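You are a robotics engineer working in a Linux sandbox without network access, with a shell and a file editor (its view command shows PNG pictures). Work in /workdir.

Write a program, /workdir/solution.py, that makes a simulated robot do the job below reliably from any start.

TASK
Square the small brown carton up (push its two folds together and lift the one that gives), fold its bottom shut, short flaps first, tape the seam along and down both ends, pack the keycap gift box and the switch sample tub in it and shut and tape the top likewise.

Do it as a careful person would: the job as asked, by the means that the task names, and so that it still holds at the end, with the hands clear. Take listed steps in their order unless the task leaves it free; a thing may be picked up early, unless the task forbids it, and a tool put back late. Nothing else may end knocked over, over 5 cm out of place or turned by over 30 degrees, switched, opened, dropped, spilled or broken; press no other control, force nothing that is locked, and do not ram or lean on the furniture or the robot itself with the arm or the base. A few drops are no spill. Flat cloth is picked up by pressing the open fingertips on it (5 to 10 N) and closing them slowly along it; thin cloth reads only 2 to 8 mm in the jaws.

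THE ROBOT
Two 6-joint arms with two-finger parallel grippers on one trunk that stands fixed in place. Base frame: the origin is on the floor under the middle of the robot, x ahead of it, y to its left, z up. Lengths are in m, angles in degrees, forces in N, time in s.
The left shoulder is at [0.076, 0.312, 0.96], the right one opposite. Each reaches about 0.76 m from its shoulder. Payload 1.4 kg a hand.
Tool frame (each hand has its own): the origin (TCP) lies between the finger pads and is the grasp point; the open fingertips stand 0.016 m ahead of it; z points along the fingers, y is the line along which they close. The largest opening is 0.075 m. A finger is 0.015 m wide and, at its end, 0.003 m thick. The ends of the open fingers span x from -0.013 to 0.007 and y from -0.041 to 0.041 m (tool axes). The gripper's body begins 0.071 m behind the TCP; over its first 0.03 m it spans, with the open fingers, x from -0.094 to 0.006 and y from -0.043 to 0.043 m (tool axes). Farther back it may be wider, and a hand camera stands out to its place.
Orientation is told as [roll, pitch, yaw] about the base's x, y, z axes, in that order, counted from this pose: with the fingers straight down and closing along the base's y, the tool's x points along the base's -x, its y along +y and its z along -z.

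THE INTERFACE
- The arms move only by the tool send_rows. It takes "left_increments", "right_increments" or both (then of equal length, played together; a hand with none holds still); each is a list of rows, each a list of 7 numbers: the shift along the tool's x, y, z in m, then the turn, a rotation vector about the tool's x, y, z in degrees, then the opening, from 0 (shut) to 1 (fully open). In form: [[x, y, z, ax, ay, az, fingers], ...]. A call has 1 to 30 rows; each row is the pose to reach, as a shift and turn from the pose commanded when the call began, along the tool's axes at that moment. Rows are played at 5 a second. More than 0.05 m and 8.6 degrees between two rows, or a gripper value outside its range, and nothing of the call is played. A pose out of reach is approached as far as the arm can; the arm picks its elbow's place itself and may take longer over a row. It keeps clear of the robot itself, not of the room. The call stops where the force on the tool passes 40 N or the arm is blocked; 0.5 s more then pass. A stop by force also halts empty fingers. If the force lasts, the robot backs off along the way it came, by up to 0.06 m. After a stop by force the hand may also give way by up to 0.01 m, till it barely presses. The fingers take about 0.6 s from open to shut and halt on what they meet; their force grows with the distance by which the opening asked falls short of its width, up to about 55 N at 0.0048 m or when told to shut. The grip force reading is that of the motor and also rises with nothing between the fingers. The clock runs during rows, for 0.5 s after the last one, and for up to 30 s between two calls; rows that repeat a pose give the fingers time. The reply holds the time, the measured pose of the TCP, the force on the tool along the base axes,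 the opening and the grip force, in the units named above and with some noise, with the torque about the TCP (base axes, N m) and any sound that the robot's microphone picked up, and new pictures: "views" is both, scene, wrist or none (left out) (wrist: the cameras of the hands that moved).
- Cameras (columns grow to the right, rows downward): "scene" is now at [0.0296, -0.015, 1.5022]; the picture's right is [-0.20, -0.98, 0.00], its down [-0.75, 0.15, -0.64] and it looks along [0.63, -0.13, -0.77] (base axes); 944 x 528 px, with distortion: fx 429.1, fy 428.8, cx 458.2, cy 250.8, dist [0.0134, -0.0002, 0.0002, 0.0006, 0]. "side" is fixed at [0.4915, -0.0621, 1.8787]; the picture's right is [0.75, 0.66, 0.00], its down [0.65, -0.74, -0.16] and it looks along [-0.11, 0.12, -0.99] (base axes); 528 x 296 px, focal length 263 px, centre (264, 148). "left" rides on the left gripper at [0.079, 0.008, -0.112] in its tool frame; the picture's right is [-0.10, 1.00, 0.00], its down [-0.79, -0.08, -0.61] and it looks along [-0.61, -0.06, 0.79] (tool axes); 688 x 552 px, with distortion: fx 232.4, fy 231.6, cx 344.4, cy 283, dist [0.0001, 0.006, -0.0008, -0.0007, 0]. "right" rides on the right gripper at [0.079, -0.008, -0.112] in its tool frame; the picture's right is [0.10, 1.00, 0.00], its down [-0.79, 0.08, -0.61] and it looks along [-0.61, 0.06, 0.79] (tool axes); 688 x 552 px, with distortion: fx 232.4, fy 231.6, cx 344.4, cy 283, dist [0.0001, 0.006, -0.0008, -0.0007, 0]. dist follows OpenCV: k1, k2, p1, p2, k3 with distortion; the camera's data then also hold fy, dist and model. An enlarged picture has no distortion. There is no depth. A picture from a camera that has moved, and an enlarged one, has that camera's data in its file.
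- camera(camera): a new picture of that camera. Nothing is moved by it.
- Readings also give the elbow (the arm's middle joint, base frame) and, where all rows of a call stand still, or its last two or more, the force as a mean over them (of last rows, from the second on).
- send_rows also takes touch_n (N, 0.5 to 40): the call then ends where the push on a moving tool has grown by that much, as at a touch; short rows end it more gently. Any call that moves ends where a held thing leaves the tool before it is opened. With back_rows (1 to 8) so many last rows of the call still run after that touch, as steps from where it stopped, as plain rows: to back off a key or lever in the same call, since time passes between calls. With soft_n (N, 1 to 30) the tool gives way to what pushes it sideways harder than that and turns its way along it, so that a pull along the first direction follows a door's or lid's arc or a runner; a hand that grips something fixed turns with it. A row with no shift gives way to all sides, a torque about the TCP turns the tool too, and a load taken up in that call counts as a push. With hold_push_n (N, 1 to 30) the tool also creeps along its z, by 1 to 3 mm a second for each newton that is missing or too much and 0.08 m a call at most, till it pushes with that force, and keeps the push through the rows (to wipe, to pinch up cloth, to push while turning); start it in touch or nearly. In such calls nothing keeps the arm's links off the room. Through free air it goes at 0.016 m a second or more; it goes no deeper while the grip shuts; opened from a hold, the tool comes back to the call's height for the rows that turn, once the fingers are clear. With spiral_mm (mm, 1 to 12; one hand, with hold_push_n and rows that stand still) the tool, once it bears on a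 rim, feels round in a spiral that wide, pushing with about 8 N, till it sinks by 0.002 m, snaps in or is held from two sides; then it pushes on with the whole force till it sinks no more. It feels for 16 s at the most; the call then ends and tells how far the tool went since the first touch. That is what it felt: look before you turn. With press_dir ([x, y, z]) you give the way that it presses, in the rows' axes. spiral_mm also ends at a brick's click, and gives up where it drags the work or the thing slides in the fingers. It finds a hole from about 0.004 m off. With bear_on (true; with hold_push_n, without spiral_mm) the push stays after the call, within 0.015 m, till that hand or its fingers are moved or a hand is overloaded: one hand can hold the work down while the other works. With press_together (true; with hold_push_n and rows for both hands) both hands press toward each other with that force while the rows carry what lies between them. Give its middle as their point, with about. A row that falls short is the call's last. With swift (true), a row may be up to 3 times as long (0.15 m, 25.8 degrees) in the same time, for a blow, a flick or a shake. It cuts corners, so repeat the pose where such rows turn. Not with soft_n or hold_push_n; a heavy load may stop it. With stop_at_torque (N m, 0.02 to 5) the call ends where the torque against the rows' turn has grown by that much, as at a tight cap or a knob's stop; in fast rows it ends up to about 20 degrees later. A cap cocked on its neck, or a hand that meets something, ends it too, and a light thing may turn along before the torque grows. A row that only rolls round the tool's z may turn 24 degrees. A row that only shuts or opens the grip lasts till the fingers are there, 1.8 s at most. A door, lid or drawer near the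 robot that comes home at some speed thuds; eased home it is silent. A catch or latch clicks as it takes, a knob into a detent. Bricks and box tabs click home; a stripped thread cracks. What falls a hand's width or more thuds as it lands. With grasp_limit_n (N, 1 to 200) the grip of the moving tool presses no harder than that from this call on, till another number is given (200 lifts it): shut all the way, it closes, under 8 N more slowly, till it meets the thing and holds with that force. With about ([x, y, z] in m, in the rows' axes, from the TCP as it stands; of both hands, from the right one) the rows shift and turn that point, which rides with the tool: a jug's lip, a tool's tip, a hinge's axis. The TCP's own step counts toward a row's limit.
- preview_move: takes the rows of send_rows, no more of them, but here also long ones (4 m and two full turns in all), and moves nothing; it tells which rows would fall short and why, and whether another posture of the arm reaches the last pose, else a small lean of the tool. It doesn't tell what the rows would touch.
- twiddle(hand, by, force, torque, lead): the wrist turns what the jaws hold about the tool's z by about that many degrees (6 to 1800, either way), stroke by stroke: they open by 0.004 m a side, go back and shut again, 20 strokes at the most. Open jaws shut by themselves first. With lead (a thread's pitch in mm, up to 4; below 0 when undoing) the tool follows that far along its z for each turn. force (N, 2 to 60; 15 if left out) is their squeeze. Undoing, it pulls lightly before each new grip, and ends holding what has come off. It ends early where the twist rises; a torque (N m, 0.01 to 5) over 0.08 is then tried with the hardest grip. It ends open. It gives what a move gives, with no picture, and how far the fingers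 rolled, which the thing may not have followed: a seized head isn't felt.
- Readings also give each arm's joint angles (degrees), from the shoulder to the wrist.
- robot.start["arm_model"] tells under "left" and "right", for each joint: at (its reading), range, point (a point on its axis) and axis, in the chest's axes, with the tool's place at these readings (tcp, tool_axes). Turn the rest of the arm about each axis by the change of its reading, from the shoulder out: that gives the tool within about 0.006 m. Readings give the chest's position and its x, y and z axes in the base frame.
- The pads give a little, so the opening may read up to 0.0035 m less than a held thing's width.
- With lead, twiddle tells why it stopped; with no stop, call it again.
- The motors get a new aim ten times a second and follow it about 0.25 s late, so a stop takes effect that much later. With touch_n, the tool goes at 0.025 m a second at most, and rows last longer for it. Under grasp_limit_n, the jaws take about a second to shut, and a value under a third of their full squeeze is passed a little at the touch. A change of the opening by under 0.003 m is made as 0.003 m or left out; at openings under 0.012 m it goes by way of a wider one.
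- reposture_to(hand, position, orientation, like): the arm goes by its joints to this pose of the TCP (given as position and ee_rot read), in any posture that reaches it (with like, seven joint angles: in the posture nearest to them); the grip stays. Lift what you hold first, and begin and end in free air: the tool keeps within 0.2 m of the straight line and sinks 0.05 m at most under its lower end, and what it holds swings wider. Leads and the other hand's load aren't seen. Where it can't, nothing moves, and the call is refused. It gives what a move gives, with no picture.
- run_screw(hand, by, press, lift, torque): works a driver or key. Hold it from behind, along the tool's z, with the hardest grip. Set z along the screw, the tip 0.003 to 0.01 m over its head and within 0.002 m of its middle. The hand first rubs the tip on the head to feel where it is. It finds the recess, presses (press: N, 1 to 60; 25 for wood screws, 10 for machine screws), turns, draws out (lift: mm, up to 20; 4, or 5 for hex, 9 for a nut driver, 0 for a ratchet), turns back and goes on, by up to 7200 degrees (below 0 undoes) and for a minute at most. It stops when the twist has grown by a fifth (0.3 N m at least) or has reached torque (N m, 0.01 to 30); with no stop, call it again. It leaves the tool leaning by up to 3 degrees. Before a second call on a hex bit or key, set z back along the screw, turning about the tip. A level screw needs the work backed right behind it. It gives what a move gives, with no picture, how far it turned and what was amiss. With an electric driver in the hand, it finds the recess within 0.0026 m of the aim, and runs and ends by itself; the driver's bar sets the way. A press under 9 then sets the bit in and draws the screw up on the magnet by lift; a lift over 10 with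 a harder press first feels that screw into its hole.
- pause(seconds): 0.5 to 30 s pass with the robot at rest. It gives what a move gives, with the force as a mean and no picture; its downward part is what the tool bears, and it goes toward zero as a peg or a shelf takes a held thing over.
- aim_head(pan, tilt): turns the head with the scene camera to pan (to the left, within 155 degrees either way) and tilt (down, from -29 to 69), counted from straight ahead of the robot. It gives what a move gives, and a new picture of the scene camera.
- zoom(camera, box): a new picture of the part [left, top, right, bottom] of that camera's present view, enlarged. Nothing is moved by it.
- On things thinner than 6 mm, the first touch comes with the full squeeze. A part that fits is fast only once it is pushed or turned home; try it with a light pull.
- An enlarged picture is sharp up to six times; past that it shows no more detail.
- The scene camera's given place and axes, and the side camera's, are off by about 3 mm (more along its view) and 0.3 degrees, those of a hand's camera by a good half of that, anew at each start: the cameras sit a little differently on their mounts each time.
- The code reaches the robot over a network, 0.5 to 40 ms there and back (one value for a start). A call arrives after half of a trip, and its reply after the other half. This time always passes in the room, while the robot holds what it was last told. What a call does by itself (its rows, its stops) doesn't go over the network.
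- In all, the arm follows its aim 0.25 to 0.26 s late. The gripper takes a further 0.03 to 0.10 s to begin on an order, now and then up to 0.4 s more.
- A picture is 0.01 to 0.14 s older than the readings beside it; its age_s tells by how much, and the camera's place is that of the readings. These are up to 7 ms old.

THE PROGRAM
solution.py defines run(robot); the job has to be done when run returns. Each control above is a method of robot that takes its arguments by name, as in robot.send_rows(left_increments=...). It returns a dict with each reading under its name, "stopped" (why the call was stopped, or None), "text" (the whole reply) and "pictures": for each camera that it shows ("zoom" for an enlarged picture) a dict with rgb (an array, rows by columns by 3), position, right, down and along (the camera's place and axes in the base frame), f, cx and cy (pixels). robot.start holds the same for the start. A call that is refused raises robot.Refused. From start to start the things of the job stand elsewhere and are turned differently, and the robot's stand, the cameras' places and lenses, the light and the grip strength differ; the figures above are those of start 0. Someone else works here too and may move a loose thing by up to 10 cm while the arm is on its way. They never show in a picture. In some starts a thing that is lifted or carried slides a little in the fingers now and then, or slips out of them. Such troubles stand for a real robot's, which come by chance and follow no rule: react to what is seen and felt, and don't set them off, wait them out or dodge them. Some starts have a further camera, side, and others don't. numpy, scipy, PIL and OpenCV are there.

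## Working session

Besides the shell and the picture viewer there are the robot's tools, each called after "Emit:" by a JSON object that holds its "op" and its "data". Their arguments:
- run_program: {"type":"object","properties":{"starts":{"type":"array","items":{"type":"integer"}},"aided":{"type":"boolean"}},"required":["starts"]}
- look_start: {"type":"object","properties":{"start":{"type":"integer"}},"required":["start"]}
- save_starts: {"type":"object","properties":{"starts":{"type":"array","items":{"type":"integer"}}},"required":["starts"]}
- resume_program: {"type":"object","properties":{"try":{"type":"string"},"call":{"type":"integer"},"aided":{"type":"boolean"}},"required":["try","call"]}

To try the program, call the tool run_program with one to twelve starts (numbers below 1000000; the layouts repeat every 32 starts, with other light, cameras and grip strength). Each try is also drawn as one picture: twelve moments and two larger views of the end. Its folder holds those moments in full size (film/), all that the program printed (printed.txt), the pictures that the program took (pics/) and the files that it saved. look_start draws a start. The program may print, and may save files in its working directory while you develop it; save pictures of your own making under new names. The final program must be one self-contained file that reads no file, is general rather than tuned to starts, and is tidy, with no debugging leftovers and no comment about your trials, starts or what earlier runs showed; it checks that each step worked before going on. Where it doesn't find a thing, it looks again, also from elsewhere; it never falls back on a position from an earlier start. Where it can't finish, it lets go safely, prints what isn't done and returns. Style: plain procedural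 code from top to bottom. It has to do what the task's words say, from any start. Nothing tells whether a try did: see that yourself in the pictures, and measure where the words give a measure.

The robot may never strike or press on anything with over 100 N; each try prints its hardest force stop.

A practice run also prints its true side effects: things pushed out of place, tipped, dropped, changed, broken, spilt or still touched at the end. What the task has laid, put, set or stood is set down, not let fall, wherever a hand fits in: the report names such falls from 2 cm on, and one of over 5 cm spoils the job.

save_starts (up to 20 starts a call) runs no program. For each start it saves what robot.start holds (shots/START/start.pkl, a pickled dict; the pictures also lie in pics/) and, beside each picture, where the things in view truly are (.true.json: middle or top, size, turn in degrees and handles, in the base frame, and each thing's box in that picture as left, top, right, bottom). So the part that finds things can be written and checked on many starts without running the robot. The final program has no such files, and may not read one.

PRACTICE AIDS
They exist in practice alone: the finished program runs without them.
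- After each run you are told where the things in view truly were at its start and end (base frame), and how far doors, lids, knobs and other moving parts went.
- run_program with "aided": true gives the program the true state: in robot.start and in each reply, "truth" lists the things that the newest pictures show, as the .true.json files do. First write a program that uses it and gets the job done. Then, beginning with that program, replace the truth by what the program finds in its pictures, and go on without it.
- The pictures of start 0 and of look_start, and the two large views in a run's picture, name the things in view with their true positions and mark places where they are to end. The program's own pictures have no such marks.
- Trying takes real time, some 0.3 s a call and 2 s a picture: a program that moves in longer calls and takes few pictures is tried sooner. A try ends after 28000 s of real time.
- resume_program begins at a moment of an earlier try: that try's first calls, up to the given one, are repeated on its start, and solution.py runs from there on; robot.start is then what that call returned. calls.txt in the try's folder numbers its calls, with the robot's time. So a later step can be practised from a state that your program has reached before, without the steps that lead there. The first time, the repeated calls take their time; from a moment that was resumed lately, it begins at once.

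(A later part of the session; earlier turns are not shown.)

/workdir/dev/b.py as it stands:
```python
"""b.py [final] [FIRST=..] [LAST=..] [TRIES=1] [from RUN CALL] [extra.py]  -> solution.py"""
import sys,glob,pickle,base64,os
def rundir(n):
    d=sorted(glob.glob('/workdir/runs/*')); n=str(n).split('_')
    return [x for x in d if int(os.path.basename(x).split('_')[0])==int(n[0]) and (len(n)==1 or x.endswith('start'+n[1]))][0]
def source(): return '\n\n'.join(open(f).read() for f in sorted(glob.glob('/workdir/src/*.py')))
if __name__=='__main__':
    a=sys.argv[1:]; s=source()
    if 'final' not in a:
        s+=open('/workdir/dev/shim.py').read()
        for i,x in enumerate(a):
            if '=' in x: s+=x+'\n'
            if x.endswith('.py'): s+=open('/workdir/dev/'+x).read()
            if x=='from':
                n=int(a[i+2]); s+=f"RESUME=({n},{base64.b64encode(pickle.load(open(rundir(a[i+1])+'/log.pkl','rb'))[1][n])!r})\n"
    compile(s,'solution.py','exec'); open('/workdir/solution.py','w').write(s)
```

```bash
cd /workdir/dev; python3 b.py QUIET=1 xlog.py xends.py; wc ../solution.py; cat xlog.py; cat xends.py | head -40
```

```text
 1870 12103 91227 ../solution.py
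_rs = roller_slip
def roller_slip():
    s = _rs(); print('! slip', (s * 1000).round(), (S.hub * 1000).round()); return s
_si = seen_inside
def seen_inside(c, n, g):
    t = _si(c, n, g); k = D.known; ci, b = k['small brown carton inside'], k[LONG[n]]
    print('! inside', t and (1000 * rz(c.yaw).T @ (at(t, 0) - at(c, 0))).round(1)[:2], 'T', (rz(ci['yaw'] + 90).T @ (np.array(b['centre']) - np.array(ci['top'])) * 1000).round()[:2]); return t
def look_at(hand, point, normal):
    ch=np.random.default_rng(0); best=None; ob=blocks(); oa=balls(other(hand), aim_of(other(hand)))
    for _ in range(6000):
        d=unit(normal+ch.normal(size=3)*0.5+0.4*UP); eye=point+ch.uniform(0.12,0.22)*d
        C=axes(-d+ch.normal(size=3)*0.45, ch.normal(size=3)); R=C@ry(37.6); p=eye-R@vec(0.079,0,-0.112)
        if (C.T@unit(point-eye))[0]>0.3 and d@normal>0.4 and margin(hand,(p,R))>6:
            a=balls(hand,(p,R,1))
            if min(gap_between(a,oa),*(gap_to_block(a,*b) for b in ob))>0.02:
                w=d@normal-3*np.linalg.norm(eye-point)
                if best is None or w>best[0]: best=w,(p,R,1)
    if best: travel(hand,best[1])
    pic=corrected(hand,wrist_picture(hand)); return pic
def ends(tag):
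    carton=find('carton'); top=hinge(carton,'far')[0][2]; out=[]
    for hand in HANDS:
        n=SIDE[hand]*heading(carton.yaw+90); c=at(carton,top-0.05)+0.1136*n; pic=look_at(hand,c,n)
        u,v=np.meshgrid(np.arange(-0.09,0.09,0.0004),np.arange(0.065,-0.065,-0.0004)); P=c+u[...,None]*np.cross(UP,n)+v[...,None]*UP
        out.append(cv2.remap(pic['rgb'],np.float32(project(pic,P)),None,cv2.INTER_CUBIC)); stand_by(hand)
    pic=scene_picture(at(carton,top),0.2); u,v=np.meshgrid(np.arange(-0.13,0.13,0.0004),np.arange(0.065,-0.065,-0.0004))
    out.insert(1,cv2.remap(pic['rgb'],np.float32(project(pic,at(carton,top)-u[...,None]*heading(carton.yaw+90)+v[...,None]*heading(carton.yaw))),None,cv2.INTER_CUBIC))
    cv2.imwrite(f'ends_{tag}.jpg',np.hstack(out)[...,::-1])
STEPS=tuple((w,(lambda f=f,i=i:(f(),ends(i))) if f is shut_and_tape else f) for i,(w,f) in enumerate(STEPS))
```

```bash
cd /workdir; cat src/d_tape.py src/e_run.py
```

```text
# ---------------------------------------------------------------- the tape gun

# The grip for taping, in the gun's axes: the hand's camera is toward the roller.
GUN_GRIP, GUN_HAND = vec(-0.045, -0.0175, 0), rpy(0, -20, 0) @ rz(180)
GUN_WEIGHT, GUN_BALANCE = 3.6, vec(0.035, -0.003, 0)


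def gun_pose(roller, G, force=0 * UP, weight=GUN_WEIGHT):
    """The right hand's pose that has the roller here, pushing with this force; G has the gun's axes."""
    return loaded('right', (roller + G @ (GUN_GRIP - ROLLER), G @ GUN_HAND, 0),
                  (weight * UP, roller + G @ (GUN_BALANCE - ROLLER)), (force, roller))


def on_gun(gun, point):
    return at(gun, TABLE + SIZE['gun'][2] / 2) + rz(gun.yaw) @ point


def steering_grip(gun):
    """A grip with the hand's camera away from the roller, leaning so far and so far back that it reaches the gun's own place."""
    def grip(gun, k):
        return on_gun(gun, vec(-0.07 - 0.055 * k * k, -0.0175, -0.003)), rpy(0, -28 - 22 * k, gun.yaw), 0.6

    home = S.gun_home or gun
    return grip(gun, next((k for k in np.arange(0, 1, 0.1) if margin('right', grip(home, k), shifted(grip(home, k), 0.07 * UP)) > 8), 1))


def taping_grip(gun):
    return on_gun(gun, GUN_GRIP), rz(gun.yaw) @ GUN_HAND, 0.6


def grip_gun(grip_of):
    """Takes hold of the lying gun's handle, once the hand's camera has shown that it is still there."""
    def still_there(up):
        travel('right', shifted(grip_of(gun), up * UP))
        seen = sighting('gun', 'right') or sighting('gun')
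        return seen is None or np.linalg.norm(on_gun(seen, ROLL) - on_gun(gun, ROLL)) < 0.025 and abs(seen.yaw - gun.yaw) < 18

    gun = find('gun')
    if not (still_there(0.07) and still_there(0.055)):
        stand_by('right')
        gun = find('gun')
        travel('right', shifted(grip_of(gun), 0.055 * UP))
    move({'right': [grip_of(gun)]}, step=0.015, touch_n=20)
    shut_on('right', 'the tape gun', 200, 0.014, 0.026)
    return gun


def leave_gun():
    release('right', 0.6)
    move({'right': [shifted(aim_of('right'), back=0.07)]})


def steer_gun(gun, goal):
    """Slides the gun, held by its handle, over the table."""
    rolls = [on_gun(thing, ROLL) for thing in (gun, goal)]
    way = []
    for k in np.linspace(0, 1, 12):
        yaw = gun.yaw + k * (goal.yaw - gun.yaw)
        x, y, _ = rolls[0] + k * (rolls[1] - rolls[0]) - rz(yaw) @ ROLL
        way.append(shifted(steering_grip(changed(gun, x=x, y=y, yaw=yaw)), 0.003 * UP * (k < 1), opening=0))
    move({'right': way})
    S.things['gun'] = goal
    leave_gun()
    stand_by('right')
    gun = find('gun')
    check(apart(gun, goal) < 0.025 and abs(gun.yaw - goal.yaw) < 12, 'the tape gun did not come along')


def ready_gun():
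    """Turns the gun on the table so that the hand can take it the way it is used."""
    def spare(gun):
        return margin('right', taping_grip(gun), shifted(taping_grip(gun), 0.09 * UP))

    def turned(yaw):
        x, y, _ = roll - rz(yaw) @ ROLL
        return changed(gun, x=x, y=y, yaw=yaw)

    if spare(find('gun')) > 7:
        return
    gun = grip_gun(steering_grip)
    S.gun_home = S.gun_home or gun
    roll = vec(min(0.5, S.edge + 0.19), max(-0.52, on_gun(gun, ROLL)[1]), 0)
    steer_gun(gun, max(map(turned, range(30, 100, 5)), key=lambda goal: min(16, spare(goal), margin('right', steering_grip(goal))) - 0.01 * goal.yaw))


def hub_in_hand():
    """How far the right hand's camera sees the hub of the held gun's roll from its proper place, in the gun's axes."""
    picture, (p, R) = corrected('right', wrist_picture('right')), tool('right')
    G = R @ GUN_HAND.T
    hub = p + G @ (ROLL + 0.026 * UP - GUN_GRIP)
    grid = ground(np.arange(-0.06, 0.03, 0.0003), np.arange(-0.05, 0.05, 0.0003)) * vec(1, 1, 0)
    teal = cv2.remap(np.float32(picture['rgb'] @ vec(-1, 1, 0)), np.float32(project(picture, hub + grid @ G.T)), None, cv2.INTER_LINEAR)
    _, patches = cv2.connectedComponents(np.uint8(cv2.GaussianBlur(teal, (0, 0), 1.5) > 0.4 * np.percentile(teal, 75)))
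    check(patches[200, 167], 'the tape gun has slipped in the hand')
    least, most = (end(grid[patches == patches[200, 167]], axis=0) for end in (np.min, np.max))
    radius, eye = (most[1] - least[1]) / 2, G.T @ (picture['position'] - hub)
    return eye + 0.0368 / radius * (least + vec(radius, radius, 0) - eye)


def take_gun():
    gun = grip_gun(taping_grip)
    S.gun_home, S.hub = S.gun_home or gun, hub_in_hand()
    body = [(ROLLER + z * UP, 0.013) for z in (-0.018, 0.018)] + [(ROLL + 0.03 * heading(a), 0.027) for a in range(0, 360, 60)]
    body += [(vec(x, -0.0175, 0), 0.015) for x in (-0.14, -0.1)]
    take_along('right', 'gun', [np.r_[on_gun(gun, point), radius] for point, radius in body])
    move({'right': [gun_pose(on_gun(gun, ROLLER) + 0.08 * UP, rz(gun.yaw))]}, step=0.015)


def roller_slip():
    """How far the roller is from its proper place in the hand, given that the gun sags by turning between the pads."""
    hub = hub_in_hand()
    sag = (hub - S.hub)[2] / (ROLL - GUN_GRIP)[0]
    check(abs(sag) < 0.2 and abs(hub[0]) < 0.02, 'the tape gun has slipped in the hand')
    return vec(hub[0] + 0.026 * sag, 0, S.hub[2] + sag * (ROLLER - GUN_GRIP)[0])


def lay_gun_down():
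    gun = S.things['gun']
    roller, G = on_gun(gun, ROLLER), rz(gun.yaw)
    travel('right', gun_pose(roller + 0.08 * UP, G), but=['gun'])
    move({'right': [gun_pose(roller + 0.012 * UP, G)]}, step=0.015)
    move({'right': [gun_pose(roller, G, weight=0)]}, step=0.004)
    leave_gun()


def put_gun_back():
    steer_gun(grip_gun(steering_grip), S.gun_home)


def tape_seam(carton):
    """Rolls the tape up the right end, along the seam and down the left end, and cuts it there."""
    Q, top = rz(carton.yaw + 90), at(carton, hinge(carton, 'far')[0][2] + 0.002)
    end, bias, slip = 0.1255, np.zeros(3), np.zeros(3)

    def pose(x, z, tilt, force=(0, 0)):
        G = Q @ ry(tilt) @ np.array([[0, -1, 0], [0, 0, 1], [-1, 0, 0]])
        return gun_pose(top + Q @ (vec(x, 0, z) + bias) - G @ slip, G, Q @ vec(force[0], 0, force[1]))

    def roll_to(x, z, tilt, force=(0, 0), tries=1, near=0.005):
        """Brings the roller to x along the seam and z above the top, making up for what it trails; gives its true z."""
        free = vec(force[0] == 0, 1, force[1] == 0)
        for _ in range(tries):
            move({'right': [pose(x, z, tilt, force)]}, step=0.006, turn=3)
            p, R = tool('right')
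            roller = Q.T @ (p + R @ GUN_HAND.T @ (ROLLER + slip - GUN_GRIP) - top)
            miss = free * (vec(x, 0, z) - roller)
            bias[:] = np.clip(bias + 0.6 * miss, -0.03, 0.03) * (0.5 + 0.5 * free)
            if abs(miss).max() < near:
                break
        return roller[2]

    def tape_came(where):
        check('rip' in S.heard, f'no tape was laid {where}')
        S.heard = ''

    travel('right', pose(-end - 0.012, 0.03, 8), but=['gun'])
    slip = roller_slip()
    roll_to(-end - 0.012, 0.02, 5)
    roll_to(-end - 0.012, -0.055, 2, tries=2)
    S.heard = ''
    roll_to(-end, -0.055, 0, (5, 0))
    roll_to(-end, -0.02, 0, (5, 0))
    roll_to(-end, -0.012, 0, (1.2, 0))
    tape_came('on the first end')
    roll_to(-end, 0.014, 0, (0.6, 0), tries=4)
    roll_to(-0.1, 0.012, 0, (0, -0.7), tries=3, near=0.008)
    for x in (-0.085, -0.04, 0):
        roll_to(x, 0.012, 0, (0, -6))
    tape_came('on the seam')
    S.tape = 'begun'
    move({'left': [astride_seam(carton, 0.5, 0.012), shifted(astride_seam(carton, 0.3, 0.03), 0.03 * Q[:, 0])]}, step=0.01)
    travel('left', beside_seam(carton, 0.025), but=['gun'])
    move({'left': [beside_seam(carton, 0, 14)]}, step=0.008)
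    seen, slip = sighting('carton', turn=4) or carton, roller_slip()
    if apart(seen, carton) < 0.012:
        top = at(seen, top[2])
    for x, tilt in ((0.04, 15), (0.07, 35), (0.09, 48)):
        roll_to(x, 0.012, tilt, (0, -6))
    roll_to(0.106, 0.012, 50, (0, -6), tries=2, near=0.004)
    level = roll_to(0.108, 0.012, 50, (0, -2))
    tape_came("on the seam's second half")
    check(any(roll_to(end + beyond, 0, 50, (-0.5, -0.5)) < level - 0.005 for beyond in np.arange(0, 0.03, 0.005)), 'the roller does not get over the end')
    roll_to(end, -0.008, 50, (-1.5, 0), tries=2, near=0.004)
    # The tape rips off the roll once for each 2 cm; tilting the gun back then brings its blade onto the tape.
    for z in (-0.008, -0.03, -0.048, -0.058, -0.068):
        roll_to(end, z, 49, (-5, 0))
        if z < -0.04 and S.heard.count('rip') > 2:
            break
    laid, S.heard, tilt = S.heard.count('rip') > 1, '', 47
    while laid and tilt > (35 if 'snap' in S.heard else 29):
        tilt -= 6
        roll_to(end, z - 0.01, tilt, (-5, 0))
    roll_to(end + 0.015, z - 0.01, tilt)
    move({'right': [pose(end + 0.018, -0.04, 40), pose(end + 0.018, 0.05, 35)]}, step=0.015)
    move({'left': [beside_seam(carton, 0.05)]}, step=0.01)
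    check(laid, 'no tape was laid on the second end')
    check('snap' in S.heard, 'the tape was not cut')
    S.tape = 'cut'


def seam_is_taped(carton):
    """Whether the whole seam is of a deeper colour than the flaps beside it."""
    top = at(carton, hinge(carton, 'far')[0][2] + 0.002)
    picture = scene_picture(top, 0.3)
    points = top + ground((-0.055, -0.005, 0.005, 0.055), np.linspace(-0.1, 0.1, 21)) * vec(1, 1, 0) @ rz(carton.yaw).T
    depth = colours(picture, 1.5)[lookup(picture['rgb'], project(picture, points))][..., 2]
    return np.mean(depth[1:3] > np.median(depth[::3]) + 0.2) > 0.85


def shut_and_tape():
    if S.tape != 'cut':
        ready_gun()
        hold_shut(slid_to(SimpleNamespace(**taping_place()), 0.025, 5) if S.tape else fold_long_flaps())
        take_gun()
        tape_seam(S.things['carton'])
        lay_gun_down()
    stand_by(*HANDS)
    S.tape = 'begun'
    check(seam_is_taped(find('carton')), 'the tape does not lie along the seam')
    S.tape = None


# ---------------------------------------------------------------- turning the carton over

def on_end(hand, pivot, yaw, gap, roll=0, squeeze=0, weight=0):
    """Shut fingertips on an end wall, on the axis through the pivot, and rolled about that axis."""
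    lean, swing, turn = (-45, 42, -30) if hand == 'left' else (42, 50, 70)
    inward = -SIDE[hand] * heading(yaw + 90)
    tip = pivot - (0.1135 + gap) * inward
    R = leaned(hand, tip, axes(rz(yaw) @ ry(roll - swing) @ rx(lean) @ -UP, rz(yaw) @ ry(roll) @ vec(-1, 0, -0.3)) @ rz(turn), 8)
    return fingertips(hand, tip - 0.007 * np.sign(R[:, 0] @ inward) * R[:, 0], R, squeeze * inward + weight * UP)


def tip_over():
    """Lifts the carton between two fingertips, so that it swings round, and lays it down with its open end toward the robot."""
    make_room()
    goal = changed(S.things['carton'], x=work_place()['x'], y=-0.04, yaw=10)
    carton = slid_to(goal, 0.05, 12)
    start = at(carton, TABLE + 0.116) - 0.038 * heading(carton.yaw)
    end = vec(max(0.455, S.edge + 0.095), -0.03, TABLE + 0.118)
    high = end + vec(-0.07, -0.012, 0.057)

    def slack(pivot, yaw, roll):
        """How far the fingertips stand outside the places asked for."""
        return np.mean([(tool(hand)[0] - on_end(hand, pivot, yaw, gap, roll)[0]) @ heading(yaw + 90) * SIDE[hand] for hand in HANDS])

    def carry(*stages):
        move({hand: [on_end(hand, pivot, yaw, gap, roll, 8, 0.45) for pivot, yaw, roll in stages] for hand in HANDS}, step=0.005, turn=2.5)

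    for hand in HANDS:
        travel(hand, on_end(hand, start + 0.02 * UP, carton.yaw, 0.04))
    check_unmoved('carton')
    move({hand: [on_end(hand, start, carton.yaw, 0.012)] for hand in HANDS}, step=0.02)
    gap = 0
    for _ in range(5):
        move({hand: [on_end(hand, start, carton.yaw, gap, 0, 8)] for hand in HANDS}, step=0.005)
        gap += (outside := slack(start, carton.yaw, 0))
        if outside > -0.002:
            break
    check(gap > -0.015, 'the fingertips do not meet the carton')
    carry(*((start + vec(k, k, k**0.8) * (high - start), carton.yaw + k * (goal.yaw - carton.yaw), 55 * k) for k in np.linspace(0, 1, 8)))
    call('pause', seconds=2)
    pivot = high
    if slack(high, goal.yaw, 55) > -0.006:
        pivot = end
        carry(*((end + vec(k, k, k**0.7) * (high - end), goal.yaw, 55) for k in np.linspace(1, 0, 6)))
    move({hand: [on_end(hand, pivot, goal.yaw, 0.012, 55), on_end(hand, pivot + 0.03 * UP, goal.yaw, 0.05, 55)] for hand in HANDS}, step=0.008)
    x, y, _ = end + 0.01 * heading(goal.yaw)
    S.things['carton'] = lying = changed(goal, x=x, y=y, lying=True, sealed=True, shear=90, **dict.fromkeys(FLAPS, 0))
    stand_by(*HANDS)
    check(recognise(goal, lying).lying, 'the carton has not swung round')


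# ---------------------------------------------------------------- packing

def open_carton():
    return find('carton', **dict.fromkeys(FLAPS, (-20, 20)))


def leave_inside(way_in):
    release('left', 0.82)
    move({'left': [shifted(pose, opening=0.82) for pose in way_in[-3::-1]]}, step=0.015)
    stand_by('left')


def pack(name, spot, lean, dodge=0):
    """Sets an item on this spot of the carton's floor; the hand leans to pass between the flaps, and dodges what is inside."""
    drag_to(work_place())
    carton = open_carton()
    upright = (0, -4, 4), (0,) if name == 'tub' else (0, -4, 4)
    if best_grip(name, find(name), *upright)[0] < -50:
        set_aside(name)
    pick_up(name, *upright)
    place = at(carton, TABLE + 2 * BOARD + SIZE[name][2] - 0.012 + 0.026 * abs(sin(lean))) + rz(carton.yaw) @ spot

    def plan(turn):
        R = turn_by(-lean * heading(carton.yaw + 90)) @ rpy(0, 0, carton.yaw + turn)
        points = {back: place - back * R[:, 2] + dodge * (back < 0.04) * heading(carton.yaw) for back in (0.19, 0.12, 0.05, 0.03, 0.01, 0)}
        return [(p, leaned('left', p + 0.016 * R[:, 2], R, 10 + 40 * back), 0) for back, p in points.items()]

    S.way_in = poses = max(plan(90), plan(-90), key=lambda poses: margin('left', *poses))
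    travel('left', poses[0], but=[name])
    check_unmoved('carton')
    move({'left': poses[1:-1]}, step=0.012)
    move({'left': poses[-1:]}, step=0.004)
    check(holds('left'), f'the {name} has slipped out')
    check(tool('left')[0][2] < place[2] + 0.01, f'the {name} does not go down')
    del S.things[name]
    leave_inside(poses)


def pack_gift_box():
    """The gift box has to lie midway between the end walls, or a short flap can't swing past it."""
    spot = vec(0.035, 0.0015, 0)
    if 'gift box' in S.things:
        pack('gift box', spot, 12)
    for shifts in range(3):
        carton = open_carton()
        x, y, _ = at(carton, 0) + rz(carton.yaw) @ spot
        box = seen_inside(carton, 'gift box', SimpleNamespace(x=x, y=y, yaw=carton.yaw + 90))
        check(box or S.tries > 1, 'the gift box is not to be seen in the carton')
        short, miss, _ = vec(x - box.x, y - box.y, 0) @ rz(carton.yaw) if box else 0 * UP
        if short < 0.005 and abs(miss) < 0.003 or shifts + S.tries > 2:
            return
        way_in = [shifted(pose, min(0.004, 0.002 - short) * heading(carton.yaw), opening=0.88) for pose in S.way_in]
        travel('left', way_in[0])
        move({'left': way_in[1:]}, step=0.012, touch_n=20)
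        shut_on('left', 'the gift box', 10, 0.045, 0.06)
        S.way_in = [shifted(pose, np.clip(miss, -0.012, 0.012) * heading(carton.yaw + 90)) for pose in S.way_in]
        move({'left': [shifted(S.way_in[-1], 0.004 * UP), S.way_in[-1]]}, step=0.003)
        leave_inside(S.way_in)


def pack_tub():
    if 'tub' in S.things:
        pack('tub', vec(-0.028, 0, 0), -3, -0.006 - 0.003 * S.tries)
# ---------------------------------------------------------------- the job

STEPS = (('looking round', survey),
         ('making room', make_room),
         ('squaring the carton up', square_up),
         ('standing the carton bottom up', stand_up),
         ("folding the bottom's short flaps", fold_short_flaps),
         ('turning the carton for taping', turn_for_taping),
         ('turning the tape gun', ready_gun),
         ('shutting and taping the bottom', shut_and_tape),
         ('tipping the carton over', tip_over),
         ('standing the carton upright', stand_up),
         ('packing the gift box', pack_gift_box),
         ('packing the tub', pack_tub),
         ("folding the top's short flaps", fold_short_flaps),
         ('turning the carton for taping', turn_for_taping),
         ('shutting and taping the top', shut_and_tape),
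         ('putting the tape gun back', put_gun_back))


def over_carton(hand):
    return gap_to_block(np.array([[*tip_of(hand)[:2], TABLE + 0.05, 0]]), *block_of('carton')) < -0.025


def set_down(hand):
    """Puts the gun or an item back where it was taken, or lowers the carton."""
    p, R, _ = aim = aim_of(hand)
    if S.held[hand] == 'gun':
        move({hand: [raised(hand, aim, 0.08)]}, step=0.01)
        lay_gun_down()
    elif S.held[hand] in ITEMS:
        if over_carton(hand):
            move({hand: [raised(hand, aim, max(0, TABLE + 0.22 - p[2]))]}, step=0.012)
        put_down(S.held[hand], S.taken_at)
    else:
        drop = min(p[2] + R[2] @ ball[:3] for ball in S.load[hand]) - TABLE
        move({hand: [shifted(aim, -max(drop, 0) * UP)]}, step=0.01)


def back_away(hand):
    """Opens the jaws if they grip, and draws the hand back along its fingers till it is clear."""
    if S.held[hand] or jaws(hand) > 0.075 * S.opening[hand] + 0.002:
        release(hand, 0.82)
    for step in range(8):
        if aside(hand) or step > 1 and clearance(hand, aim_of(hand)) > 0.015:
            break
        way = [raised(hand, shifted(aim_of(hand), back=back), up) for back, up in ((0.03, 0.005), (0.015, 0.025), (0, 0.03))]
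        move({hand: [max(way, key=lambda pose: min(2, margin(hand, pose)))]}, step=0.015)


def let_go():
    """Sets down what the hands hold and takes them away."""
    call('pause', seconds=2)
    name, (x, y, _) = S.held['left'], tip_of('left')
    if name in ITEMS and not holds('left'):
        S.things[name] = changed(S.things[name], x=x, y=y)
        if S.way_in and over_carton('left'):
            del S.things[name]      # it has slipped into the carton
    laden = [hand for hand in HANDS if holds(hand)]
    actions = list(itertools.product((back_away, stand_by), (hand for hand in HANDS if hand not in laden)))
    for action, hand in actions + list(itertools.product((set_down, back_away, stand_by), laden)):
        try:
            action(hand)
        except Trouble as trouble:
            print(f'While letting go: {trouble}.')


def attempt(words, step):
    for S.tries in range(4):
        try:
            step()
            return True
        except Trouble as trouble:
            print(f'While {words}: {trouble}.')
            let_go()
    return False


def begin(robot):
    S.robot, S.reply, S.heard, S.things, S.edge = robot, robot.start, '', {}, 0.2
    S.gun_home = S.tape = S.way_in = None
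    S.error = {hand: np.zeros(14) for hand in HANDS}
    S.sent = {hand: reading(hand) for hand in HANDS}
    S.opening = {hand: min(1, jaws(hand) / 0.075) for hand in HANDS}
    S.held, S.load, S.least = dict.fromkeys(HANDS), {hand: [] for hand in HANDS}, dict.fromkeys(HANDS, 0)


def run(robot):
    begin(robot)
    for done, (words, step) in enumerate(STEPS):
        if not attempt(words, step):
            print('Not done: ' + ', '.join(words for words, _ in STEPS[done:]) + '.')
            return
    print('The carton is packed and taped shut.')
```

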